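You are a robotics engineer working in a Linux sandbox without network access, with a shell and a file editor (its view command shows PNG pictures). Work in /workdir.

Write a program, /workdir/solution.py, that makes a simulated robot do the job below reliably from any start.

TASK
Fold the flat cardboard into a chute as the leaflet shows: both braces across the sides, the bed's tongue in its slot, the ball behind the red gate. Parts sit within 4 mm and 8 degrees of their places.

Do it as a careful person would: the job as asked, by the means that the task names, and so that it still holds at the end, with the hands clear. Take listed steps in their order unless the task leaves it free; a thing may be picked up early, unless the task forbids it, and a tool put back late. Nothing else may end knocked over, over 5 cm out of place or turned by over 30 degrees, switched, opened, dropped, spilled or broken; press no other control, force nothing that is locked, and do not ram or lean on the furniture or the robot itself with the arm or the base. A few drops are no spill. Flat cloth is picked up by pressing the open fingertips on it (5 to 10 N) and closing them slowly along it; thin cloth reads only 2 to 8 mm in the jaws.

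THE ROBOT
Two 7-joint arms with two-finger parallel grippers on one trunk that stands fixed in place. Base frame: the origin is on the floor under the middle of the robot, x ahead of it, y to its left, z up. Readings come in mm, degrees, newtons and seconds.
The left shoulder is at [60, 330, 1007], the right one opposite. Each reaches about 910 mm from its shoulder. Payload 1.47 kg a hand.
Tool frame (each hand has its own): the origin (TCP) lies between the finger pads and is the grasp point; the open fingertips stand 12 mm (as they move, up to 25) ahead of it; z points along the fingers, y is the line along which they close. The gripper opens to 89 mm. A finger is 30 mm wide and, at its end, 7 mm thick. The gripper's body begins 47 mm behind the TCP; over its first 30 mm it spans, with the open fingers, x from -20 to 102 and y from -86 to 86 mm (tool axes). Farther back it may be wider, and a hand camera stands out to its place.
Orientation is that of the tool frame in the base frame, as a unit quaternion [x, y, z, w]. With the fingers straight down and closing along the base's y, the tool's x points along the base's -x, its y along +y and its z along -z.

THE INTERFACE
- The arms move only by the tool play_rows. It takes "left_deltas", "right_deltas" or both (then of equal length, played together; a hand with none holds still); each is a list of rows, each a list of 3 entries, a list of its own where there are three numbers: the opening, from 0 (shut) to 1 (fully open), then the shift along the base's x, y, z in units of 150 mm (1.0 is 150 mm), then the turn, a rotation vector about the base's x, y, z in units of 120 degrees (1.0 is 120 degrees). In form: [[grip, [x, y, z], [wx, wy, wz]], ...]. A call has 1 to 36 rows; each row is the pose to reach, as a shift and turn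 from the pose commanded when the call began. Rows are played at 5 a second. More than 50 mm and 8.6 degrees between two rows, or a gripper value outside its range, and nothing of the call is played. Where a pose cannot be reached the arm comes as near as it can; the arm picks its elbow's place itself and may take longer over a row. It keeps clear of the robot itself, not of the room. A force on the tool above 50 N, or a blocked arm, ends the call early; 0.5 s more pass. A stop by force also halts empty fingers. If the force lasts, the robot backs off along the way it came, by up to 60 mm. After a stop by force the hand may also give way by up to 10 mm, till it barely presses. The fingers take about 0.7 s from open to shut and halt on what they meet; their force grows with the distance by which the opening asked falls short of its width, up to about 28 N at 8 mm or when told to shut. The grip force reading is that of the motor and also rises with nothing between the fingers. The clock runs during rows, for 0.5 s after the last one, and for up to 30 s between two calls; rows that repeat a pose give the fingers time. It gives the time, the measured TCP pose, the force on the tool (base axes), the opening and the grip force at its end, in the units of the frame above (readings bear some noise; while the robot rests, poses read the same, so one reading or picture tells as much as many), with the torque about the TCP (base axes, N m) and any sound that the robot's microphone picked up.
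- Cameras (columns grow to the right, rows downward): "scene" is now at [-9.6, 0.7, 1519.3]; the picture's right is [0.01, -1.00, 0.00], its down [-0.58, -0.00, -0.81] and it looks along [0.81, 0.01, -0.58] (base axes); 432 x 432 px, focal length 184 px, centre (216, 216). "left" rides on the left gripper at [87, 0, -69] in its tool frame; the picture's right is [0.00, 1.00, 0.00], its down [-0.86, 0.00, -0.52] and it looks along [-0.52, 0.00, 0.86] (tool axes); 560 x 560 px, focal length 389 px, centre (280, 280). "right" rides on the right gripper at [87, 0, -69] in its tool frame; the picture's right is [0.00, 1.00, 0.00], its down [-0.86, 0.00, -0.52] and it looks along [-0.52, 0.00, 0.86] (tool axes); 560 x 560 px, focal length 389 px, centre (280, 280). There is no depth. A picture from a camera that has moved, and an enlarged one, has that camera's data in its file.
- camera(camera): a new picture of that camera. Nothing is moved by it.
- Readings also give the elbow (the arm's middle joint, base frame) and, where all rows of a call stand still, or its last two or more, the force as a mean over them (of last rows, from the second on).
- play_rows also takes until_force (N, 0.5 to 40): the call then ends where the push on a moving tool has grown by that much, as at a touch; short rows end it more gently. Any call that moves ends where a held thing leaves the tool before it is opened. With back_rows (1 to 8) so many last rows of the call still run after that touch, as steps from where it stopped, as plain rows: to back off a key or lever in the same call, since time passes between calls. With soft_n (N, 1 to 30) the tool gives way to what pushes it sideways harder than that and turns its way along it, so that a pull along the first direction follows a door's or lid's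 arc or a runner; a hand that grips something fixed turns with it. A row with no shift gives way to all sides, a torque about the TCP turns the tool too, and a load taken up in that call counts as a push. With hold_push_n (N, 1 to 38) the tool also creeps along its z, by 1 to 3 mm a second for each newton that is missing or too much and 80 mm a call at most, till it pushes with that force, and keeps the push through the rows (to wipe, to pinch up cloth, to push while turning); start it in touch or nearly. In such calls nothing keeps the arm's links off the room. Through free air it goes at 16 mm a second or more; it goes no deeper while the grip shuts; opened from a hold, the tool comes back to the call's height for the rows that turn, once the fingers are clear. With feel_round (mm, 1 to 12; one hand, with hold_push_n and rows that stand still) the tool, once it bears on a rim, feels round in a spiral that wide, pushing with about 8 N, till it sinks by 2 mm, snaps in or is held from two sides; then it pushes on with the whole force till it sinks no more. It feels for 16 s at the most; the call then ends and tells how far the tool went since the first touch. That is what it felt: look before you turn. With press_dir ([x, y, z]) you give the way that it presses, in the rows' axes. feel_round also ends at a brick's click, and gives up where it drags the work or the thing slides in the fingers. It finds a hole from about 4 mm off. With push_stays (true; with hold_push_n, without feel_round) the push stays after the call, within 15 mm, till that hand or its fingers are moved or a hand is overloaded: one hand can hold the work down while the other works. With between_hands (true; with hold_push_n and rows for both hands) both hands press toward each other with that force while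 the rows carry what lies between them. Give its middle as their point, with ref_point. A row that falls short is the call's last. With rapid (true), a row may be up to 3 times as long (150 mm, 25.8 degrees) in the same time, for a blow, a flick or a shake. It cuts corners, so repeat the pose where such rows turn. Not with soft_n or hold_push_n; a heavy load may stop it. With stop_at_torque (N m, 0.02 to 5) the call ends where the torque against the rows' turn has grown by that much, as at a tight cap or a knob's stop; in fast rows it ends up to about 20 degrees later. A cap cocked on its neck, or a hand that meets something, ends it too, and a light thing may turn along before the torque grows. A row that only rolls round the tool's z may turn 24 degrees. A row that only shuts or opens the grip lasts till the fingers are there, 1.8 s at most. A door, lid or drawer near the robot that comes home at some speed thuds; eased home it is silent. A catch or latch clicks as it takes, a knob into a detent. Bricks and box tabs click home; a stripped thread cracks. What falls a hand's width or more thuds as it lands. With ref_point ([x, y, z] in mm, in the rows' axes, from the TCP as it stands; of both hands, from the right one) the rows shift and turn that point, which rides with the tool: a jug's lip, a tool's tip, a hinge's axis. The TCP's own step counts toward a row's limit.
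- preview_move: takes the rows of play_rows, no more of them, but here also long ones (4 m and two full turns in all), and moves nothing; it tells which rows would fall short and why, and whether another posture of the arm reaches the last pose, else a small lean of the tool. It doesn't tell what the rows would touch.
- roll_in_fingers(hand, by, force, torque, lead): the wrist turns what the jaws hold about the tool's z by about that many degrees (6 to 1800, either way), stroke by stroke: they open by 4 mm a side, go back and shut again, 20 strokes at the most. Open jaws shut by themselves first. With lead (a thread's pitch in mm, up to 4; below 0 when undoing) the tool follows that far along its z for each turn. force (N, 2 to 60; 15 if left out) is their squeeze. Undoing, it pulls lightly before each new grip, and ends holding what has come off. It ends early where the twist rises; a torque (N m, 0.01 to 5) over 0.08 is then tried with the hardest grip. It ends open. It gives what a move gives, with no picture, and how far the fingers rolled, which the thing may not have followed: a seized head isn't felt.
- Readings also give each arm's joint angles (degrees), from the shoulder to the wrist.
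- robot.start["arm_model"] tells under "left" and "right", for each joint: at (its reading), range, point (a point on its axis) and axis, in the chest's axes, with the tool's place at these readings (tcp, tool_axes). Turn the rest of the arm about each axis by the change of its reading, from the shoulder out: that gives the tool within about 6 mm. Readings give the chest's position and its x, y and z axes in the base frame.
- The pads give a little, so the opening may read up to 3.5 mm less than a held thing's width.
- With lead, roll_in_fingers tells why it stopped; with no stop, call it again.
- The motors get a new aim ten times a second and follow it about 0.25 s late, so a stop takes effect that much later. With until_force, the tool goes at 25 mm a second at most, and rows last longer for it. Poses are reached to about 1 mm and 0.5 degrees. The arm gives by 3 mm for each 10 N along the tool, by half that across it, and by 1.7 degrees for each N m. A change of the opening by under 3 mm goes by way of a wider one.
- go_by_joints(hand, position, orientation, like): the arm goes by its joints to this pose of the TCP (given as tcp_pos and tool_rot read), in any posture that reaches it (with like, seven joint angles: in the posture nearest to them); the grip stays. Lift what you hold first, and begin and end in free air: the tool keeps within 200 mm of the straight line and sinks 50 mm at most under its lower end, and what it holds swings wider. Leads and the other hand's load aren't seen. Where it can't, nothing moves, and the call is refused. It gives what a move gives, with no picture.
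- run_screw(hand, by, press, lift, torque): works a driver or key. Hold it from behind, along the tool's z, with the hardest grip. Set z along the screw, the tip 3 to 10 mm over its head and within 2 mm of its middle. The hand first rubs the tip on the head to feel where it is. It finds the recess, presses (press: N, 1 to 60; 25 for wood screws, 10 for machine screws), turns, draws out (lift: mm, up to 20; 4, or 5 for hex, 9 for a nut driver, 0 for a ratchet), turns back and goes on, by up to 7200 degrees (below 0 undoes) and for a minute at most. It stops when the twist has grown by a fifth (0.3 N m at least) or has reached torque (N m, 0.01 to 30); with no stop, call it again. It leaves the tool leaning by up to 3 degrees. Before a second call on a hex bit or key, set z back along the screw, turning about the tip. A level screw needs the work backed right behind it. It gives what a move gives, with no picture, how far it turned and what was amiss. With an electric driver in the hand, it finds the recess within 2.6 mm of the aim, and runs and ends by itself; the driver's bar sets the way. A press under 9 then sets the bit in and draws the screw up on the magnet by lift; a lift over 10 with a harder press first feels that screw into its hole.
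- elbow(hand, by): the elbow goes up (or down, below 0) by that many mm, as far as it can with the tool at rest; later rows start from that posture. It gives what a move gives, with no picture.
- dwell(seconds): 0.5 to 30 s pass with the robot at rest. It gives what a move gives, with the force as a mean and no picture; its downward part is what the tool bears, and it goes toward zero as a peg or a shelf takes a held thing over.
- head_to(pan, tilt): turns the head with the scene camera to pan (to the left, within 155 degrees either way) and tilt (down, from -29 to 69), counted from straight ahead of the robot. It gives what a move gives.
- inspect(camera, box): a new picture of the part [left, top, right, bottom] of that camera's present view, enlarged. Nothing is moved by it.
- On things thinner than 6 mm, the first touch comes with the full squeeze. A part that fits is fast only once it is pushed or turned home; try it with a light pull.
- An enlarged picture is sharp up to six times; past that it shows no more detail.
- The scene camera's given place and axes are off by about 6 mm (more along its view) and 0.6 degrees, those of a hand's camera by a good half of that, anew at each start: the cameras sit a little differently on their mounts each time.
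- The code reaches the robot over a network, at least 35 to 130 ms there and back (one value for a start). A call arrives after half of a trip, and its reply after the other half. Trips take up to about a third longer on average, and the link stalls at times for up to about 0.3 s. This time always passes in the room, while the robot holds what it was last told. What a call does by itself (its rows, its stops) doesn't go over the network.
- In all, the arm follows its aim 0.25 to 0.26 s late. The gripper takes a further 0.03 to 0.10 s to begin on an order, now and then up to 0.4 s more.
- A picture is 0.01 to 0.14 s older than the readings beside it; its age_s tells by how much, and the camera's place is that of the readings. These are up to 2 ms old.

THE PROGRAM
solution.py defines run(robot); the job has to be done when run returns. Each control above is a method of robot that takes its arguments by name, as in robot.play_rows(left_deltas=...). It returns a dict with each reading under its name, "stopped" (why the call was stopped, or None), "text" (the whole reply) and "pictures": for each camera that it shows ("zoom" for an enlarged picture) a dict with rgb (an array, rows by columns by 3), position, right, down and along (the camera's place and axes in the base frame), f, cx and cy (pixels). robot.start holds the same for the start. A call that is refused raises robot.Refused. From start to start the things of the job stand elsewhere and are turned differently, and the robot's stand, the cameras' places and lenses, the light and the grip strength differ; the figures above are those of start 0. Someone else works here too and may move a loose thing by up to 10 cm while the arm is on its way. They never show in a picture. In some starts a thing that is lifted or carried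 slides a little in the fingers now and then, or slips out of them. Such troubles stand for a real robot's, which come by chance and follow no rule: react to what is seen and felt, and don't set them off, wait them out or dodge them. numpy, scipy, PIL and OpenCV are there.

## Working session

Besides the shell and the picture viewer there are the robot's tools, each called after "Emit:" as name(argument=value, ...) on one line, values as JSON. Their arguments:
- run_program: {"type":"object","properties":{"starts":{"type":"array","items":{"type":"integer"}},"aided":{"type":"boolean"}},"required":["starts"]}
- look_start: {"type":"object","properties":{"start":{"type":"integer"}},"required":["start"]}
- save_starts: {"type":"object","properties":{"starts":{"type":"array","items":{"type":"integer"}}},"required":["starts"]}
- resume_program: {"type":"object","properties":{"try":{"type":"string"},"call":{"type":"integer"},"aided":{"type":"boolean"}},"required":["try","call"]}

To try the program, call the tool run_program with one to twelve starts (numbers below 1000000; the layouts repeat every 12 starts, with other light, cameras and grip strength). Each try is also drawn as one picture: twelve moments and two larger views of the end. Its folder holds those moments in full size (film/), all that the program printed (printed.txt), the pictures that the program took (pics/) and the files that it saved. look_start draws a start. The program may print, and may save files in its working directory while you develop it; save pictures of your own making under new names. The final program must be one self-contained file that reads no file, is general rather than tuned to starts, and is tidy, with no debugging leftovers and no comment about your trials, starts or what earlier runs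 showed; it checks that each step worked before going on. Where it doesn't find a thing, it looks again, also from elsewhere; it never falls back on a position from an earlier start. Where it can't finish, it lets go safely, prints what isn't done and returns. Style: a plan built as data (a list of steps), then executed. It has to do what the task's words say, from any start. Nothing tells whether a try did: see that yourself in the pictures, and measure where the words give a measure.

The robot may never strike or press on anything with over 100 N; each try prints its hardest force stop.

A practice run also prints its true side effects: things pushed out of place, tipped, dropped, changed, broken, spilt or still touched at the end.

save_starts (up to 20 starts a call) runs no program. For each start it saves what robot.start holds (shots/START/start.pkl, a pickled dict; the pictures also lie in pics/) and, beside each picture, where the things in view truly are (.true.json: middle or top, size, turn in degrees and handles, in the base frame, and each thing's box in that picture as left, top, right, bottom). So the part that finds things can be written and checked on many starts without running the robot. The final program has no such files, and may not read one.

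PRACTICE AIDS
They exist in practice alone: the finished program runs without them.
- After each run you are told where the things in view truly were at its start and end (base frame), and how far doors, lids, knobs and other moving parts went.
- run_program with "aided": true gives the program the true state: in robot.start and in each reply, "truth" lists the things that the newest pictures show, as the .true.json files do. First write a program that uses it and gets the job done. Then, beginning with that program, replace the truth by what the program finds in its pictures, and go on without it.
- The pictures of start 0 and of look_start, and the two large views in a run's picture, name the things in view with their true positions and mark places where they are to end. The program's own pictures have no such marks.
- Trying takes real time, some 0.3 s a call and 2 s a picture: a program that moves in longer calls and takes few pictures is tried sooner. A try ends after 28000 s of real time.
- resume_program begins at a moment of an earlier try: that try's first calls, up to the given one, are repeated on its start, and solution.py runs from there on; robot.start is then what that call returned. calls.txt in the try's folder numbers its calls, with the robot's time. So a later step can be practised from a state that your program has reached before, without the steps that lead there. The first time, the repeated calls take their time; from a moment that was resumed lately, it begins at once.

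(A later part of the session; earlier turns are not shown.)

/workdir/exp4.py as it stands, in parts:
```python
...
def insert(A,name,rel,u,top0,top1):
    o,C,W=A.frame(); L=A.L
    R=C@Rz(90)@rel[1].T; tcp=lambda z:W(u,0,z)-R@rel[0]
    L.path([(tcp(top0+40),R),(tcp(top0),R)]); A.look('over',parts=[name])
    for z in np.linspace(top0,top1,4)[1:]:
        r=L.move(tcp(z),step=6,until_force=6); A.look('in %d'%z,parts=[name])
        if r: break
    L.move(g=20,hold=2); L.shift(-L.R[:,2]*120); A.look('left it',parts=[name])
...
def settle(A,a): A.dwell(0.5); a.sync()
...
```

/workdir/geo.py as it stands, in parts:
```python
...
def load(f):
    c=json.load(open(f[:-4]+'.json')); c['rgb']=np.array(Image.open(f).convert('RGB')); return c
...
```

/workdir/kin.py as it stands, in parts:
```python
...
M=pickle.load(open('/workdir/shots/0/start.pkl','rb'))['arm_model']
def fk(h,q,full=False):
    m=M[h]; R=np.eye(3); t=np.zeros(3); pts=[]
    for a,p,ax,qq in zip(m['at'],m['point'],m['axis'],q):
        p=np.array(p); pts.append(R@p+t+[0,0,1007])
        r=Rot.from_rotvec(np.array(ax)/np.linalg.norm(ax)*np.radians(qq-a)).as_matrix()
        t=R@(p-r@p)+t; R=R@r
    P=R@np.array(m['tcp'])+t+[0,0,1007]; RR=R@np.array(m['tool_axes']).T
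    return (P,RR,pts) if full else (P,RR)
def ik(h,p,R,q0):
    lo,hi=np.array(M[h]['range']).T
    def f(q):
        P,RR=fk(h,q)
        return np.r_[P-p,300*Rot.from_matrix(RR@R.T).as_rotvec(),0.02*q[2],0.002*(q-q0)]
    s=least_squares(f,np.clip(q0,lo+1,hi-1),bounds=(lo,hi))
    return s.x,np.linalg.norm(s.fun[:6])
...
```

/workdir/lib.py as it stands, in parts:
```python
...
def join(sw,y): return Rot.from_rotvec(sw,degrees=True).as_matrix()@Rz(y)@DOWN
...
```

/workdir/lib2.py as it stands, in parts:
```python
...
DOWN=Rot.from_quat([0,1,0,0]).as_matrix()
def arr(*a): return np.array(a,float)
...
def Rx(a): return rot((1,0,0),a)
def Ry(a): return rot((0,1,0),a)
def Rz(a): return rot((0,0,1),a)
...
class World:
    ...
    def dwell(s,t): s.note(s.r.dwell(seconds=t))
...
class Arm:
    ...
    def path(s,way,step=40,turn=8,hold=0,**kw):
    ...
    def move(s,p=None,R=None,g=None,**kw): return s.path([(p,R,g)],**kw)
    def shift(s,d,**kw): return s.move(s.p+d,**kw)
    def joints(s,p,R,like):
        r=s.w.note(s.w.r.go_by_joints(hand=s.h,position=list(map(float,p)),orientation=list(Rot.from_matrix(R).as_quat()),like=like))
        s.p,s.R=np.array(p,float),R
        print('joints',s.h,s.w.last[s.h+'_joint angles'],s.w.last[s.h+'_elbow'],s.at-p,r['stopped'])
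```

View /workdir/m.png

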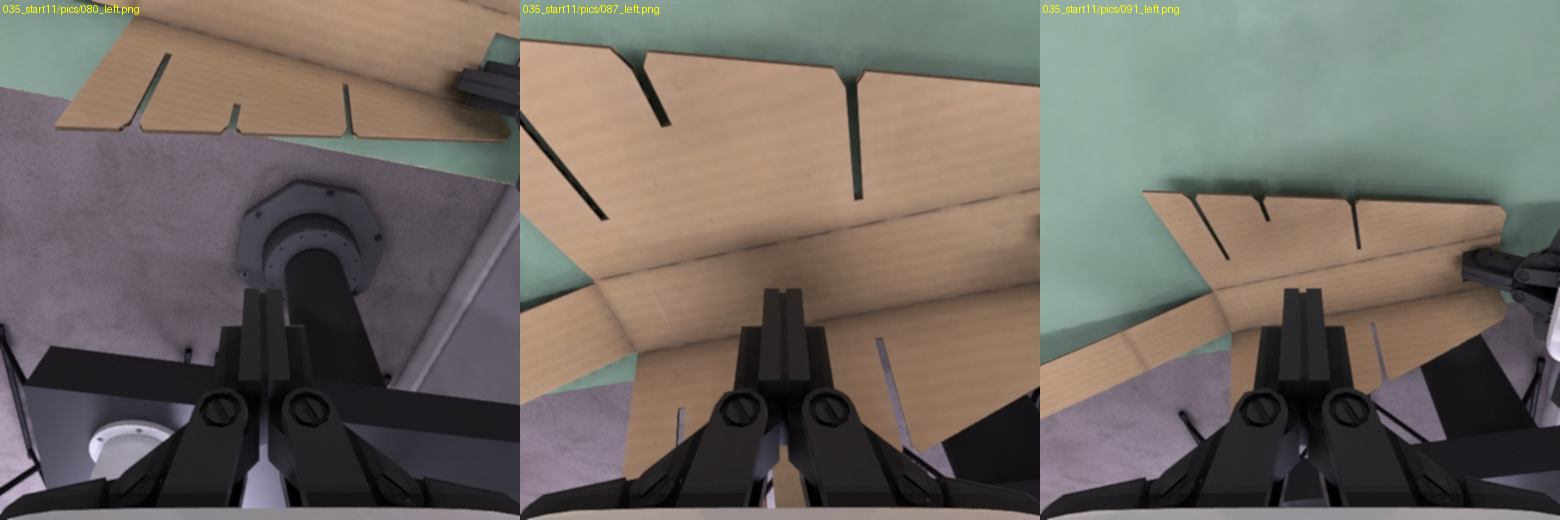

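```bash
cd /workdir; python - <<'E'
from kin import *
from lib2 import *
np.set_printoptions(precision=0,suppress=True)
print(M['left']['range']); print(M['right']['range'])
def show(n,h,p,R,q0):
    q,e=ik(h,np.array(p,float),R,np.array(q0,float)); print('%-12s'%n,q,round(e,1),fk(h,q,True)[2][3]); return q
q=[11,-10,0,112,0,78,11]
for n,p,R in [('pick tall',[660,-122,824],Ry(-35)@Rz(172)@DOWN),('over tall',[660,-122,970],Ry(-35)@Rz(172)@DOWN),('tall near',[550,-120,970],Ry(-35)@Rz(176)@DOWN),('tall 9',[640,-230,970],Rz(9)@Ry(-35)@Rz(180)@DOWN),
 ('ins hi',[490,310,970],Ry(-35)@Rz(180)@DOWN),('ins lo',[490,310,815],Ry(-35)@Rz(180)@DOWN),('ins hi2',[490,420,970],Ry(-35)@Rz(180)@DOWN),('retreat',[420,310,990],Ry(-35)@Rz(180)@DOWN),
 ('gate near',[470,0,950],Ry(-15)@Rz(180)@DOWN),('gate far',[620,-170,950],Ry(-15)@Rz(180)@DOWN),('ball',[590,-240,775],Rx(-15)@Rz(180)@DOWN)]:
    show(n,'left',p,R,q)
E
```

```text
[[-175.0, 175.0], [-116.0, 118.0], [-175.0, 175.0], [-3.0, 181.0], [-175.0, 175.0], [-95.0, 178.0], [-175.0, 175.0]]
[[-175.0, 175.0], [-116.0, 118.0], [-175.0, 175.0], [-3.0, 181.0], [-175.0, 175.0], [-95.0, 178.0], [-175.0, 175.0]]
pick tall    [ 41.  50.  -0.  76. -42.  33.  65.] 0.0 [ 256.  160. 1154.]
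over tall    [ 42.  40.  -0.  71. -32.  47.  52.] 0.0 [ 229.  177. 1198.]
tall near    [ 49.  23.   0.  95. -39.  44.  69.] 0.0 [ 168.  207. 1256.]
tall 9       [ 58.  69. -31.  23.  -1.  69.  60.] 18.7 [ 237.   99. 1069.]
ins hi       [  3. -26.  -0. 157.  -6.  15.   8.] 0.0 [ -24.  334. 1293.]
ins lo       [  6.   6.  -0. 162.   9. -23.  -3.] 0.0 [ 141.  321. 1293.]
ins hi2      [-11. -24.  -1. 154.  23.  17. -32.] 0.0 [ -10.  317. 1296.]
retreat      [  4. -48.  -0. 166.  -5.  27.   7.] 0.0 [-121.  342. 1243.]
gate near    [ 42.   4.   0. 118. -14.  47.  51.] 0.0 [ 115.  280. 1295.]
gate far     [47. 65. -9. 23. -2. 81. 44.] 2.1 [ 263.  126. 1083.]
ball         [42. 81. 11. 23.  1. 65. 43.] 7.4 [ 274.  123. 1003.]
```

```bash
cd /workdir; cat > k4.py <<'E'
from kin import *
from lib2 import *
import json,glob
np.set_printoptions(precision=0,suppress=True)
m=M['left']; print([np.round(p) for p in np.array(m['point'])],m['tcp'])
def q4(p,R):
    q,e=ik('left',np.array(p,float),R,np.array([41,50,0,76,-42,33,65.])); return '%3d'%q[3] if e<1 else '  -'
for s in range(12):
    T={}
    for f in glob.glob(f'shots/{s}/pics/*.true.json'):
        for t in json.load(open(f))['things']: T[t['name']]=t
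    out=[]
    for n,v,dz in [('tall brace',-38,8),('low brace',-32,15),('red gate',0,15)]:
        b=T[n]; B=Rz(b['yaw']); top=arr(*b['centre'][:2],b['foot_top_z'][1]); o=[]
        for tilt in ((15,22,28,35) if v else (0,10,15,22)):
            R=B@Ry(-tilt)@Rz(180)@DOWN; p=top+B@arr(v,0,-dz)-R@arr(15 if v else 0,0,24.4); o.append(q4(p+[0,0,60],R))
        out.append(' '.join(o))
    print('%2d'%s,' | '.join(out))
for x in (550,600,640):
  for tilt in (22,28,35):
    R=Ry(-tilt)@Rz(180)@DOWN
    print(x,tilt,[ik('left',arr(x-38,310,z)-R@arr(15,0,24.4),R,np.array([0,0,0,120,0,40,0.]))[0] for z in (930,802)])
E
python k4.py
```

```text
[array([ 60., 330.,   0.]), array([ 60., 330.,   0.]), array([-18., 391., 276.]), array([ 28., 373., 293.]), array([348., 233., 252.]), array([348., 233., 252.]), array([417., 201., 155.])] [416.8, 201.2, 5.2]
 0  70  80  87  92 |  83  92  97 100 |  84  98 103 110
 1   -  49  60  68 |  63  73  79  84 |  64  79  85  92
 2   -  48  60  69 |  55  68  76  82 |  57  77  84  92
 3   -  50  62  70 |  60  71  78  84 |  61  78  85  93
 4  96 103 107 110 | 107 113 116 117 | 108 118 122 127
 5   -  45  58  67 |  55  68  75  81 |  57  76  83  91
 6  50  66  75  82 |  65  77  84  89 |  67  85  92 100
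 7   -  41  55  65 |  54  67  74  80 |  56  75  82  90
 8  86  93  98 102 |  99 105 109 111 |  99 110 114 119
 9   -   -   -   - |   -  48  57  64 |   -  54  62  70
10  82  90  96 100 |  95 101 106 108 |  95 107 111 117
11  44  62  71  79 |  63  75  82  87 |  65  83  89  98
550 22 [array([  3., -20.,   0., 148.,  -2.,  29.,   5.]), array([  1.,   0.,   0., 155., -10.,   2.,  11.])]
550 28 [array([  3., -22.,   0., 154.,  -4.,  20.,   6.]), array([ 13.,   3.,  -1., 157.,  38.,  -9., -27.])]
550 35 [array([  2., -23.,   0., 160.,  -8.,   8.,   9.]), array([  6.,   6.,   0., 163.,   9., -24.,  -3.])]
600 22 [array([  3., -10.,   0., 139.,  -2.,  29.,   4.]), array([  2.,   8.,  -0., 145.,  -7.,   5.,   8.])]
600 28 [array([  2., -12.,   0., 145.,  -4.,  19.,   6.]), array([ -6.,  10.,  -1., 145., -55.,  -4.,  49.])]
600 35 [array([  2., -13.,   0., 151.,  -8.,   7.,   9.]), array([  5.,  12.,  -0., 154.,   9., -20.,  -4.])]
640 22 [array([  2.,  -2.,   0., 131.,  -2.,  29.,   4.]), array([  2.,  14.,  -0., 137.,  -5.,   8.,   7.])]
640 28 [array([  2.,  -4.,   0., 137.,  -3.,  19.,   5.]), array([ -0.,  14.,  -2., 140., -26.,  -3.,  24.])]
640 35 [array([  2.,  -5.,   0., 143.,  -7.,   7.,   9.]), array([  5.,  16.,  -0., 145.,  10., -17.,  -5.])]
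```

```bash
cd /workdir; cp solution.py t_bed.py; cat > solution.py <<'E'
import sys; sys.path.insert(0,'/workdir')
from exp5 import *
def run(robot):
    A=World(robot); L,H=A.L,A.R
    L.joints(arr(450,450,1100),Rz(270)@DOWN,[-8,-3,0,105,0,78,81]); A.cam('left')
    H.joints(arr(520,-130,1000),Rz(180)@DOWN,[20,0,0,110,0,70,20]); settle(A,H); A.cam('right')
    print({k[:9]:v['centre'] for k,v in A.T.items() if 'now' not in v})
    for i,name in enumerate(['tall brace','low brace','red gate','orange ball']):
        if name not in A.T: A.cam('scene')
        if name not in A.T: print('not seen',name); continue
        b=A.T[name]; ball=name=='orange ball'
        B=Rz(0 if ball else b['yaw']); top=arr(*b['centre'][:2],b['foot_top_z'][1]); R=B@Ry(-10)@Rz(180)@DOWN
        p=top-[0,0,(25 if ball else 15 if i==1 else 25)]-R@arr(0,0,8 if ball else 24.4)
        H.move(p+[0,0,90],R,70 if ball else 30); settle(A,H); A.cam('right')
        b2=A.T[name]
        if np.abs(np.array(b2['centre'])-b['centre']).max()>3: print('MOVED',name,b['centre'],b['yaw'],b2['centre'],b2['yaw'],b2['tilt']); p=p+np.array(b2['centre'])-b['centre']; H.move(p+[0,0,90])
        H.move(p,step=15); H.move(g=0,hold=3)
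        def rel(t):
            A.dwell(0.5); A.cam('right'); k=A.T[name]; print('  ',name[:4],t,np.array(k['centre'])-H.at,k['yaw'],k['tilt'],H.width)
        rel('grip'); H.shift([0,0,20],step=5); H.shift([0,0,100]); rel('lift')
        H.move(arr(450,50,950)); H.move(arr(600,130,900)); rel('carry')
        A.dwell(5); H.move(arr(450,0,950)); H.move(arr(560+30*i,130,p[2]-8)); rel('carry')
        H.move(g=70,hold=2); H.shift([0,0,120]); H.move(arr(520,-130,1000)); A.cam('right')
    print({k[:9]:v['centre'] for k,v in A.T.items() if 'now' not in v})
E
```

```text
(no output)
```

Emit:
run_program(starts=[0,1,2,3,4,5,6,7,8,9,10,11], aided=true)

```text
start 0: the program ran to its end; ended at 147 s after 101 calls; force stops 0; side effects: none; picture: runs/036_start0/film.png
truly, at the start (base frame, mm): fold-up chute middle [684.0, 202.0, 741.0], turned -98.0 degrees; tall brace middle [709.0, -68.0, 785.0], turned -2.0 degrees; low brace middle [717.0, 2.0, 767.0], turned -2.0 degrees; red gate middle [587.0, 7.0, 784.0], turned -2.0 degrees; orange ball middle [589.0, -63.0, 771.0], turned -92.0 degrees; fold-up chute near side middle [618.0, 235.0, 741.0], turned to 0.0 degrees (shut 90.0, open 0.0); small parts board middle [651.0, -31.0, 751.0], turned -92.0 degrees; yellow towel middle [625.0, -311.0, 768.0]; fold-up chute back wall middle [707.0, 373.0, 741.0], turned to -0.0 degrees (shut 90.0, open 0.0); fold-up chute far side middle [757.0, 217.0, 741.0], turned to 0.0 degrees (shut 90.0, open 0.0)
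truly, at the end (base frame, mm): fold-up chute middle [693.0, 203.0, 741.0], turned -98.0 degrees; tall brace middle [565.0, 172.0, 743.0], turned 3.0 degrees; low brace middle [600.0, 149.0, 750.0], turned 1.0 degrees; red gate middle [652.0, 158.0, 749.0], turned 1.0 degrees; orange ball middle [661.0, 107.0, 764.0], turned -111.0 degrees; small parts board middle [650.0, -30.0, 751.0], turned -93.0 degrees; yellow towel middle [625.0, -311.0, 768.0]
truly, parts that move: fold-up chute near side turns from 90 (shut) to 0 (open) degrees: 0 at the start, 0 to 0 on the way, 0 at the end; fold-up chute back wall turns from 90 (shut) to 0 (open) degrees: -0 at the start, -0.1 to -0 on the way, -0 at the end; fold-up chute far side turns from 90 (shut) to 0 (open) degrees: 0 at the start, 0 to 0.1 on the way, 0.1 at the end; fold-up chute long bed turns from 109 (shut) to 0 (open) degrees: -0 at the start, -0 to -0 on the way, 0 at the end
joints left [-12.9, -13.5, -3.7, 109.3, -0.7, 84.0, 73.5] [43.4, 329.5, 1303.5] [ 0.3  0.5 -0.2] None
joints right [22.4, 5.1, 1.1, 105.3, 0.0, 69.7, 23.7] [131.6, -298.5, 1293.8] [ 0.  -0.1  0.4] None
{'fold-up c': [684.0, 202.0, 741.0], 'tall brac': [709.0, -68.0, 785.0], 'low brace': [717.0, 2.0, 767.0], 'red gate': [587.0, 7.0, 784.0], 'orange ba': [589.0, -63.0, 771.0], 'small par': [651.0, -31.0, 751.0], 'yellow to': [625.0, -311.0, 768.0]}
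   tall grip [  2.8  -0.3 -33.2] -2.0 0 2.9
   tall lift [  3.6  -0.1 -33.2] -2.0 0 2.9
   tall carry [  3.6  -0.5 -33. ] -2.0 0 2.9
   tall carry [  3.9   0.  -33. ] -2.0 1 2.9
   low  grip [  3.9  -0.4 -22.4] -2.0 0 2.7
   low  lift [  3.9  -0.2 -22.9] -2.0 0 2.7
   low  carry [  3.9  -0.6 -23. ] -2.0 0 2.7
   low  carry [  4.1  -0.2 -23. ] -2.0 0 2.7
   red  grip [  4.5  -0.4 -31.6] -2.0 0 2.6
   red  lift [  4.5   0.2 -31.3] -2.0 0 2.6
   red  carry [  3.9   0.  -31.9] -2.0 0 2.6
   red  carry [  4.2   0.3 -31.7] -2.0 0 2.6
   oran grip [ 0.7  0.4 -8.2] -91.0 2 42.3
   oran lift [-0.2 -0.5 -8.4] -91.0 2 42.3
   oran carry [ 0.1  0.3 -8.2] -91.0 2 42.3
   oran carry [ 0.2 -0.1 -7.4] -91.0 4 42.3
{'fold-up c': [693.0, 203.0, 741.0], 'tall brac': [565.0, 172.0, 743.0], 'low brace': [600.0, 149.0, 750.0], 'red gate': [652.0, 158.0, 749.0], 'orange ba': [661.0, 107.0, 764.0], 'small par': [650.0, -30.0, 751.0], 'yellow to': [625.0, -311.0, 768.0], 'blue t-sh': [980.0, -82.0, 771.0], 'red sock': [955.0, -286.0, 743.0], 'chute lea': [958.0, 264.0, 873.0]}

start 1: the program ran to its end; ended at 154 s after 101 calls; force stops 0; side effects: none; picture: runs/036_start1/film.png
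truly, at the start (base frame, mm): fold-up chute middle [626.0, 145.0, 741.0], turned -93.0 degrees; tall brace middle [699.0, -169.0, 785.0], turned 1.0 degrees; low brace middle [702.0, -99.0, 767.0], turned 1.0 degrees; red gate middle [572.0, -102.0, 784.0], turned 1.0 degrees; orange ball middle [492.0, -241.0, 761.0], turned 120.0 degrees; yellow towel middle [575.0, -411.0, 768.0]; fold-up chute near side middle [557.0, 174.0, 741.0], turned to 0.0 degrees (shut 90.0, open 0.0); small parts board middle [638.0, -136.0, 751.0], turned -89.0 degrees; fold-up chute back wall middle [636.0, 317.0, 741.0], turned to -0.0 degrees (shut 90.0, open 0.0); fold-up chute far side middle [697.0, 166.0, 741.0], turned to 0.0 degrees (shut 90.0, open 0.0)
truly, at the end (base frame, mm): fold-up chute middle [640.0, 155.0, 741.0], turned -95.0 degrees; tall brace middle [575.0, 193.0, 744.0], turned 3.0 degrees; low brace middle [602.0, 168.0, 749.0], turned 1.0 degrees; red gate middle [656.0, 173.0, 753.0], turned 2.0 degrees; orange ball middle [658.0, 130.0, 764.0], turned 108.0 degrees; small parts board middle [641.0, -134.0, 751.0], turned -89.0 degrees; yellow towel middle [575.0, -411.0, 768.0]; fold-up chute near side middle [573.0, 186.0, 742.0], turned to 0.1 degrees (shut 90.0, open 0.0); fold-up chute long bed middle [669.0, 497.0, 742.0], turned to -0.0 degrees (shut 109.0, open 0.0); fold-up chute back wall middle [654.0, 327.0, 741.0], turned to 0.0 degrees (shut 90.0, open 0.0); fold-up chute far side middle [712.0, 174.0, 742.0], turned to 0.6 degrees (shut 90.0, open 0.0)
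truly, parts that move: fold-up chute near side turns from 90 (shut) to 0 (open) degrees: 0 at the start, 0 to 0.1 on the way, 0.1 at the end; fold-up chute back wall turns from 90 (shut) to 0 (open) degrees: -0 at the start, -0 to -0 on the way, 0 at the end; fold-up chute far side turns from 90 (shut) to 0 (open) degrees: 0 at the start, 0 to 0.6 on the way, 0.6 at the end; fold-up chute long bed turns from 109 (shut) to 0 (open) degrees: 0 at the start, 0 to 0 on the way, -0 at the end
joints left [-11.5, -13.5, -5.0, 109.3, -1.0, 84.0, 73.6] [44.2, 332.7, 1304.2] [-0.1  0.4  0.1] None
joints right [24.5, 5.0, -1.1, 105.5, 0.3, 69.6, 23.4] [130.0, -298.8, 1294.8] [-0.1  0.4  0.2] None
{'fold-up c': [626.0, 145.0, 741.0], 'tall brac': [699.0, -169.0, 785.0], 'low brace': [702.0, -99.0, 767.0], 'red gate': [572.0, -102.0, 784.0], 'orange ba': [492.0, -241.0, 761.0], 'yellow to': [575.0, -411.0, 768.0], 'small par': [638.0, -136.0, 751.0]}
   tall grip [  6.2  -0.1 -34.4] 1.0 0 3.1
   tall lift [  6.7  -0.2 -34.7] 1.0 0 3.1
   tall carry [  6.4  -0.2 -34.8] 1.0 0 3.1
   tall carry [  6.4   0.1 -34.1] 1.0 0 3.1
   low  grip [  6.6   0.2 -20.8] 1.0 0 21.1
   low  lift [  7.4  -0.5 -28.5] 1.0 4 2.7
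   low  carry [  7.3   0.1 -28.6] 1.0 4 2.7
   low  carry [  6.   -0.2 -27.9] 1.0 1 3.3
   red  grip [  4.6   0.5 -34.4] 1.0 0 2.8
   red  lift [  4.7   0.1 -33.7] 1.0 0 2.8
   red  carry [  4.4   0.4 -34.6] 1.0 0 2.8
   red  carry [  4.1   0.3 -34.1] 1.0 0 2.8
   oran grip [  4.    0.3 -14.9] 119.0 62 42.4
   oran lift [  4.    0.3 -15. ] 119.0 62 42.4
   oran carry [  3.2   0.4 -15.6] 120.0 62 42.4
   oran carry [  3.2   0.3 -14. ] 108.0 66 42.4
{'fold-up c': [640.0, 155.0, 741.0], 'tall brac': [575.0, 193.0, 744.0], 'low brace': [602.0, 168.0, 749.0], 'red gate': [656.0, 173.0, 753.0], 'orange ba': [658.0, 130.0, 764.0], 'yellow to': [575.0, -411.0, 768.0], 'small par': [641.0, -134.0, 751.0], 'blue t-sh': [930.0, -182.0, 771.0], 'red sock': [905.0, -387.0, 743.0], 'chute lea': [942.0, 294.0, 873.0]}

start 2: the program ran to its end; ended at 153 s after 101 calls; force stops 1, the hardest at 50 N; side effects: none; picture: runs/036_start2/film.png
truly, at the start (base frame, mm): fold-up chute middle [604.0, 121.0, 741.0], turned -102.0 degrees; tall brace middle [710.0, -177.0, 785.0], turned -6.0 degrees; low brace middle [723.0, -108.0, 767.0], turned -6.0 degrees; red gate middle [594.0, -94.0, 784.0], turned -6.0 degrees; orange ball middle [591.0, -164.0, 771.0], turned -96.0 degrees; fold-up chute near side middle [540.0, 159.0, 741.0], turned to 0.0 degrees (shut 90.0, open 0.0); small parts board middle [655.0, -136.0, 751.0], turned -96.0 degrees; fold-up chute far side middle [677.0, 131.0, 741.0], turned to 0.0 degrees (shut 90.0, open 0.0); fold-up chute back wall middle [639.0, 290.0, 741.0], turned to -0.0 degrees (shut 90.0, open 0.0); yellow towel middle [575.0, -411.0, 768.0]
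truly, at the end (base frame, mm): fold-up chute middle [607.0, 122.0, 741.0], turned -102.0 degrees; tall brace middle [563.0, 93.0, 744.0], turned -6.0 degrees; low brace middle [597.0, 150.0, 744.0], turned -6.0 degrees; red gate middle [639.0, 154.0, 747.0], turned -6.0 degrees; orange ball middle [640.0, 102.0, 764.0], turned -95.0 degrees; small parts board middle [655.0, -135.0, 751.0], turned -96.0 degrees; yellow towel middle [575.0, -411.0, 768.0]; fold-up chute near side middle [544.0, 161.0, 741.0], turned to -0.0 degrees (shut 90.0, open 0.0); fold-up chute far side middle [680.0, 132.0, 741.0], turned to 0.0 degrees (shut 90.0, open 0.0); fold-up chute long bed middle [677.0, 458.0, 741.0], turned to 0.0 degrees (shut 109.0, open 0.0); fold-up chute back wall middle [642.0, 292.0, 741.0], turned to -0.0 degrees (shut 90.0, open 0.0)
truly, parts that move: fold-up chute near side turns from 90 (shut) to 0 (open) degrees: 0 at the start, 0 to 0.1 on the way, -0 at the end; fold-up chute far side turns from 90 (shut) to 0 (open) degrees: 0 at the start, 0 to 0 on the way, 0 at the end; fold-up chute back wall turns from 90 (shut) to 0 (open) degrees: -0 at the start, -0 to -0 on the way, -0 at the end; fold-up chute long bed turns from 109 (shut) to 0 (open) degrees: 0 at the start, 0 to 0 on the way, 0 at the end
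joints left [-14.4, -13.5, -2.4, 109.3, -0.3, 84.1, 73.4] [42.8, 330.8, 1303.4] [-0.3  0.  -0.2] None
joints right [25.7, 4.9, -2.3, 105.7, 0.3, 69.2, 23.2] [131.6, -295.8, 1293.4] [ 0.2  0.1 -0.2] None
{'fold-up c': [604.0, 121.0, 741.0], 'tall brac': [710.0, -177.0, 785.0], 'low brace': [723.0, -108.0, 767.0], 'red gate': [594.0, -94.0, 784.0], 'orange ba': [591.0, -164.0, 771.0], 'small par': [655.0, -136.0, 751.0], 'yellow to': [575.0, -411.0, 768.0]}
   tall grip [  3.7  -0.6 -32.8] -6.0 0 3.1
   tall lift [  3.8  -0.8 -32.5] -6.0 0 3.1
   tall carry [  3.6  -0.5 -32.5] -6.0 0 3.1
   tall carry [  4.4  -0.8 -32.8] -6.0 0 3.1
   low  grip [  4.2   0.  -23.6] -6.0 0 2.9
   low  lift [  4.8  -1.  -23.9] -6.0 0 2.9
   low  carry [  4.8  -0.3 -24.5] -6.0 0 2.9
   low  carry [  4.1  -0.9 -23.7] -6.0 0 2.9
   red  grip [  3.7  -0.2 -31.6] -6.0 0 2.8
   red  lift [  3.4  -0.1 -31.5] -6.0 0 2.8
   red  carry [  3.    0.1 -30.8] -6.0 0 2.8
   red  carry [  3.8   0.  -30.8] -6.0 0 2.8
   oran grip [ 2.2  0.1 -4.6] -96.0 2 42.0
   oran lift [ 2.1 -0.1 -4.3] -96.0 2 42.0
   oran carry [ 2.   0.  -4.2] -96.0 2 42.0
  STOP stopped in row 8 (right hand): the force on the tool passed its limit at 50 N (the readings are from after the stop); the commanded pose is now the measured one
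   oran carry [ 2.5 -0.2 -4. ] -96.0 1 42.0
{'fold-up c': [607.0, 122.0, 741.0], 'tall brac': [563.0, 93.0, 744.0], 'low brace': [597.0, 150.0, 744.0], 'red gate': [639.0, 154.0, 747.0], 'orange ba': [640.0, 102.0, 764.0], 'small par': [655.0, -135.0, 751.0], 'yellow to': [575.0, -411.0, 768.0], 'blue t-sh': [930.0, -182.0, 771.0], 'red sock': [905.0, -387.0, 743.0], 'chute lea': [969.0, 254.0, 873.0]}

start 3: the program ran to its end; ended at 152 s after 101 calls; force stops 0; side effects: none; picture: runs/036_start3/film.png
truly, at the start (base frame, mm): fold-up chute middle [591.0, 131.0, 741.0], turned -109.0 degrees; tall brace middle [729.0, -140.0, 785.0], turned -1.0 degrees; low brace middle [735.0, -70.0, 767.0], turned -1.0 degrees; red gate middle [605.0, -69.0, 784.0], turned -1.0 degrees; orange ball middle [609.0, -139.0, 771.0], turned -95.0 degrees; fold-up chute near side middle [533.0, 176.0, 741.0], turned to 0.0 degrees (shut 90.0, open 0.0); yellow towel middle [575.0, -361.0, 768.0]; small parts board middle [670.0, -104.0, 751.0], turned -91.0 degrees; fold-up chute back wall middle [646.0, 294.0, 741.0], turned to -0.0 degrees (shut 90.0, open 0.0); fold-up chute far side middle [665.0, 132.0, 741.0], turned to 0.0 degrees (shut 90.0, open 0.0)
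truly, at the end (base frame, mm): fold-up chute middle [593.0, 132.0, 741.0], turned -109.0 degrees; tall brace middle [720.0, -183.0, 753.0], turned -6.0 degrees; low brace middle [597.0, 153.0, 744.0], turned -1.0 degrees; red gate middle [655.0, 164.0, 747.0], turned 0.0 degrees; orange ball middle [654.0, 117.0, 764.0], turned -108.0 degrees; small parts board middle [670.0, -105.0, 751.0], turned -91.0 degrees; yellow towel middle [575.0, -361.0, 768.0]; fold-up chute far side middle [667.0, 133.0, 741.0], turned to -0.0 degrees (shut 90.0, open 0.0); fold-up chute near side middle [535.0, 178.0, 742.0], turned to 0.1 degrees (shut 90.0, open 0.0); fold-up chute back wall middle [648.0, 296.0, 742.0], turned to 0.0 degrees (shut 90.0, open 0.0); fold-up chute long bed middle [702.0, 457.0, 742.0], turned to -0.0 degrees (shut 109.0, open 0.0)
truly, parts that move: fold-up chute near side turns from 90 (shut) to 0 (open) degrees: 0 at the start, 0 to 0.1 on the way, 0.1 at the end; fold-up chute back wall turns from 90 (shut) to 0 (open) degrees: -0 at the start, -0 to -0 on the way, 0 at the end; fold-up chute far side turns from 90 (shut) to 0 (open) degrees: 0 at the start, 0 to 0 on the way, -0 at the end; fold-up chute long bed turns from 109 (shut) to 0 (open) degrees: 0 at the start, 0 to 0 on the way, -0 at the end
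joints left [-13.1, -13.4, -3.4, 109.3, -1.0, 84.1, 73.7] [44.3, 328.3, 1304.4] [ 0.1  0.3 -0.4] None
joints right [29.3, 5.1, -6.0, 105.5, 0.6, 69.4, 23.1] [127.9, -294.1, 1294.5] [ 0.4  0.7 -0.1] None
{'fold-up c': [591.0, 131.0, 741.0], 'tall brac': [729.0, -140.0, 785.0], 'low brace': [735.0, -70.0, 767.0], 'red gate': [605.0, -69.0, 784.0], 'orange ba': [609.0, -139.0, 771.0], 'yellow to': [575.0, -361.0, 768.0], 'small par': [670.0, -104.0, 751.0]}
   tall grip [  4.8  -0.2 -33.2] -1.0 0 2.9
  STOP stopped in row 3 (right hand): the held thing left the tool; the commanded pose is now the measured one
   tall lift [  -3.2  -39.8 -186.5] -6.0 110 0.2
  STOP stopped in row 1 (right hand): the held thing left the tool; the commanded pose is now the measured one
   tall carry [ 119.5 -307.7 -149.1] -6.0 110 0.2
   tall carry [ 159.7 -311.6  -59. ] -6.0 110 0.2
   low  grip [  6.4  -0.1 -23.2] -1.0 0 2.5
   low  lift [  6.3  -0.3 -23.1] -1.0 0 2.5
   low  carry [  6.3  -0.5 -22.6] -1.0 0 2.5
   low  carry [  5.9  -0.1 -23. ] -1.0 0 2.5
   red  grip [  3.9   0.1 -30.9] -1.0 0 2.5
   red  lift [  3.5  -0.5 -30.6] -1.0 0 2.5
   red  carry [  3.1  -0.2 -30.9] -1.0 0 2.5
   red  carry [  2.9   0.  -31. ] -1.0 0 2.5
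   oran grip [  3.4   0.  -14.5] -97.0 28 42.4
   oran lift [  4.3  -0.1 -13.9] -97.0 28 42.4
   oran carry [ 1.   0.4 -9.2] -96.0 28 42.4
   oran carry [  1.1  -0.2 -10. ] -97.0 29 42.4
{'fold-up c': [593.0, 132.0, 741.0], 'tall brac': [720.0, -183.0, 753.0], 'low brace': [597.0, 153.0, 744.0], 'red gate': [655.0, 164.0, 747.0], 'orange ba': [654.0, 117.0, 764.0], 'yellow to': [575.0, -361.0, 768.0], 'small par': [670.0, -105.0, 751.0], 'blue t-sh': [930.0, -132.0, 771.0], 'red sock': [905.0, -337.0, 743.0], 'chute lea': [939.0, 328.0, 873.0]}

start 4: the program ran to its end; ended at 142 s after 101 calls; force stops 0; side effects: none; picture: runs/036_start4/film.png
truly, at the start (base frame, mm): fold-up chute middle [558.0, 240.0, 741.0], turned -93.0 degrees; tall brace middle [611.0, -71.0, 785.0], turned -3.0 degrees; low brace middle [620.0, -1.0, 767.0], turned -3.0 degrees; red gate middle [490.0, 6.0, 784.0], turned -3.0 degrees; orange ball middle [491.0, -64.0, 771.0], turned -93.0 degrees; small parts board middle [553.0, -33.0, 751.0], turned -93.0 degrees; yellow towel middle [525.0, -311.0, 768.0]; fold-up chute near side middle [490.0, 269.0, 741.0], turned to 0.0 degrees (shut 90.0, open 0.0); fold-up chute far side middle [629.0, 261.0, 741.0], turned to 0.0 degrees (shut 90.0, open 0.0); fold-up chute back wall middle [568.0, 413.0, 741.0], turned to -0.0 degrees (shut 90.0, open 0.0)
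truly, at the end (base frame, mm): fold-up chute middle [564.0, 243.0, 742.0], turned -93.0 degrees; tall brace middle [571.0, 106.0, 745.0], turned -12.0 degrees; low brace middle [602.0, 152.0, 744.0], turned -3.0 degrees; red gate middle [630.0, 101.0, 746.0], turned -12.0 degrees; orange ball middle [769.0, 126.0, 761.0], turned -45.0 degrees; small parts board middle [553.0, -33.0, 751.0], turned -93.0 degrees; yellow towel middle [525.0, -311.0, 768.0]; fold-up chute back wall middle [574.0, 416.0, 742.0], turned to -0.1 degrees (shut 90.0, open 0.0); fold-up chute near side middle [496.0, 272.0, 742.0], turned to 0.0 degrees (shut 90.0, open 0.0); fold-up chute long bed middle [584.0, 586.0, 742.0], turned to 0.1 degrees (shut 109.0, open 0.0); blue t-shirt middle [880.0, -82.0, 771.0]; fold-up chute far side middle [635.0, 264.0, 742.0], turned to -0.1 degrees (shut 90.0, open 0.0)
truly, parts that move: fold-up chute near side turns from 90 (shut) to 0 (open) degrees: 0 at the start, -0.1 to 0.1 on the way, 0 at the end; fold-up chute far side turns from 90 (shut) to 0 (open) degrees: 0 at the start, -0.2 to 0 on the way, -0.1 at the end; fold-up chute back wall turns from 90 (shut) to 0 (open) degrees: -0 at the start, -0.2 to -0 on the way, -0.1 at the end; fold-up chute long bed turns from 109 (shut) to 0 (open) degrees: 0 at the start, 0 to 0.1 on the way, 0.1 at the end
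joints left [-14.2, -13.2, -2.6, 109.0, -0.4, 84.3, 73.4] [43.9, 329.0, 1302.9] [ 0.1  0.4 -0.1] None
joints right [25.7, 4.9, -2.3, 105.6, 0.2, 69.4, 23.3] [127.5, -298.4, 1297.0] [0.2 0.1 0.3] None
{'fold-up c': [558.0, 240.0, 741.0], 'tall brac': [611.0, -71.0, 785.0], 'low brace': [620.0, -1.0, 767.0], 'red gate': [490.0, 6.0, 784.0], 'orange ba': [491.0, -64.0, 771.0], 'small par': [553.0, -33.0, 751.0], 'yellow to': [525.0, -311.0, 768.0], 'blue t-sh': [880.0, -82.0, 771.0]}
   tall grip [  3.3  -0.4 -31.5] -3.0 0 2.7
   tall lift [  2.6  -0.5 -31.6] -3.0 0 2.7
   tall carry [  2.8   0.1 -32.5] -3.0 0 2.7
   tall carry [  3.1  -0.1 -32.5] -3.0 0 2.7
   low  grip [  4.2   0.  -23.1] -4.0 0 2.8
   low  lift [  3.8  -0.2 -22.7] -4.0 0 2.8
   low  carry [  3.5  -0.6 -23.1] -4.0 0 2.8
   low  carry [  3.8  -0.3 -23.1] -4.0 0 2.8
   red  grip [  4.7  -0.2 -32.4] -3.0 0 2.9
   red  lift [  4.1  -0.7 -32.2] -3.0 0 2.9
   red  carry [  4.5  -0.2 -32.6] -3.0 0 2.9
   red  carry [  4.1  -0.8 -32.5] -3.0 0 2.9
   oran grip [ 1.1 -0.2 -3.4] -93.0 0 42.2
   oran lift [ 0.7  0.4 -4.3] -93.0 0 42.2
   oran carry [ 1.4 -0.1 -3.4] -93.0 0 42.2
   oran carry [ 1.2 -0.1 -4.6] -93.0 0 42.2
{'fold-up c': [564.0, 243.0, 742.0], 'tall brac': [571.0, 106.0, 745.0], 'low brace': [602.0, 152.0, 744.0], 'red gate': [630.0, 101.0, 746.0], 'orange ba': [769.0, 126.0, 761.0], 'small par': [553.0, -33.0, 751.0], 'yellow to': [525.0, -311.0, 768.0], 'blue t-sh': [880.0, -82.0, 771.0], 'red sock': [855.0, -286.0, 743.0], 'chute lea': [863.0, 252.0, 873.0]}

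start 5: the program ran to its end; ended at 150 s after 101 calls; force stops 0; side effects: none; picture: runs/036_start5/film.png
truly, at the start (base frame, mm): fold-up chute middle [643.0, 167.0, 741.0], turned -95.0 degrees; tall brace middle [751.0, -122.0, 785.0], turned 0.0 degrees; low brace middle [756.0, -52.0, 767.0], turned 0.0 degrees; red gate middle [626.0, -53.0, 784.0], turned 0.0 degrees; orange ball middle [631.0, -123.0, 771.0], turned -90.0 degrees; fold-up chute near side middle [576.0, 198.0, 741.0], turned to 0.0 degrees (shut 90.0, open 0.0); yellow towel middle [575.0, -361.0, 768.0]; fold-up chute back wall middle [658.0, 339.0, 741.0], turned to -0.0 degrees (shut 90.0, open 0.0); fold-up chute far side middle [715.0, 186.0, 741.0], turned to 0.0 degrees (shut 90.0, open 0.0); small parts board middle [691.0, -88.0, 751.0], turned -90.0 degrees
truly, at the end (base frame, mm): fold-up chute middle [655.0, 168.0, 741.0], turned -96.0 degrees; tall brace middle [592.0, 97.0, 745.0], turned -13.0 degrees; low brace middle [608.0, 162.0, 745.0], turned 10.0 degrees; red gate middle [642.0, 185.0, 747.0], turned 25.0 degrees; orange ball middle [667.0, 138.0, 764.0], turned -60.0 degrees; small parts board middle [694.0, -85.0, 751.0], turned -89.0 degrees; yellow towel middle [575.0, -361.0, 768.0]; fold-up chute near side middle [588.0, 199.0, 742.0], turned to 0.0 degrees (shut 90.0, open 0.0); fold-up chute long bed middle [690.0, 509.0, 741.0], turned to 0.0 degrees (shut 109.0, open 0.0); fold-up chute back wall middle [673.0, 339.0, 741.0], turned to 0.0 degrees (shut 90.0, open 0.0)
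truly, parts that move: fold-up chute near side turns from 90 (shut) to 0 (open) degrees: 0 at the start, 0 to 0.3 on the way, 0 at the end; fold-up chute back wall turns from 90 (shut) to 0 (open) degrees: -0 at the start, -0.1 to -0 on the way, 0 at the end; fold-up chute far side turns from 90 (shut) to 0 (open) degrees: 0 at the start, 0 to 0.1 on the way, 0.1 at the end; fold-up chute long bed turns from 109 (shut) to 0 (open) degrees: 0 at the start, 0 to 0 on the way, 0 at the end
joints left [-13.5, -13.1, -3.1, 108.9, -0.8, 84.4, 73.6] [43.3, 329.1, 1304.2] [-0.1  0.6 -0.4] None
joints right [27.2, 4.8, -3.7, 105.7, 0.2, 69.3, 23.3] [131.4, -295.1, 1295.6] [0.  0.6 0.3] None
{'fold-up c': [643.0, 167.0, 741.0], 'tall brac': [751.0, -122.0, 785.0], 'low brace': [756.0, -52.0, 767.0], 'red gate': [626.0, -53.0, 784.0], 'orange ba': [631.0, -123.0, 771.0], 'yellow to': [575.0, -361.0, 768.0], 'small par': [691.0, -88.0, 751.0]}
   tall grip [  4.8  -0.1 -33.7] 0.0 0 3.4
   tall lift [  5.5   0.3 -33.6] 0.0 0 2.8
   tall carry [  5.5   0.4 -34.5] 0.0 0 2.8
   tall carry [  5.    0.5 -34.4] 0.0 0 2.8
   low  grip [  3.6  -0.5 -20.8] 1.0 0 22.0
   low  lift [  5.    0.1 -37.2] 0.0 3 2.5
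   low  carry [  4.6   0.6 -36.6] 0.0 3 2.5
   low  carry [  4.4  -4.8 -35.7] -1.0 22 4.0
   red  grip [  4.6   0.5 -33.4] 1.0 0 2.9
   red  lift [  4.5   0.5 -33.1] 1.0 0 2.9
   red  carry [  4.4   0.6 -33.6] 1.0 0 2.9
   red  carry [  4.1   0.5 -33.2] 1.0 0 2.9
   oran grip [ 0.5 -0.1 -7.3] -77.0 6 42.4
   oran lift [ 0.9  0.1 -7.1] -77.0 6 42.4
   oran carry [ 1.   0.  -6.8] -77.0 6 42.4
   oran carry [ 0.4  0.3 -6.9] -77.0 5 42.4
  ! right hand out of reach, approached as far as the arm can: row 3 (row 3: the arm is stretched; short by 11.0 mm and 0.0 degrees)
  STOP None
{'fold-up c': [655.0, 168.0, 741.0], 'tall brac': [592.0, 97.0, 745.0], 'low brace': [608.0, 162.0, 745.0], 'red gate': [642.0, 185.0, 747.0], 'orange ba': [667.0, 138.0, 764.0], 'yellow to': [575.0, -361.0, 768.0], 'small par': [694.0, -85.0, 751.0], 'blue t-sh': [930.0, -132.0, 771.0], 'red sock': [905.0, -337.0, 743.0], 'chute lea': [958.0, 357.0, 873.0]}

start 6: the program ran to its end; ended at 160 s after 101 calls; force stops 1, the hardest at 50 N; side effects: none; picture: runs/036_start6/film.png
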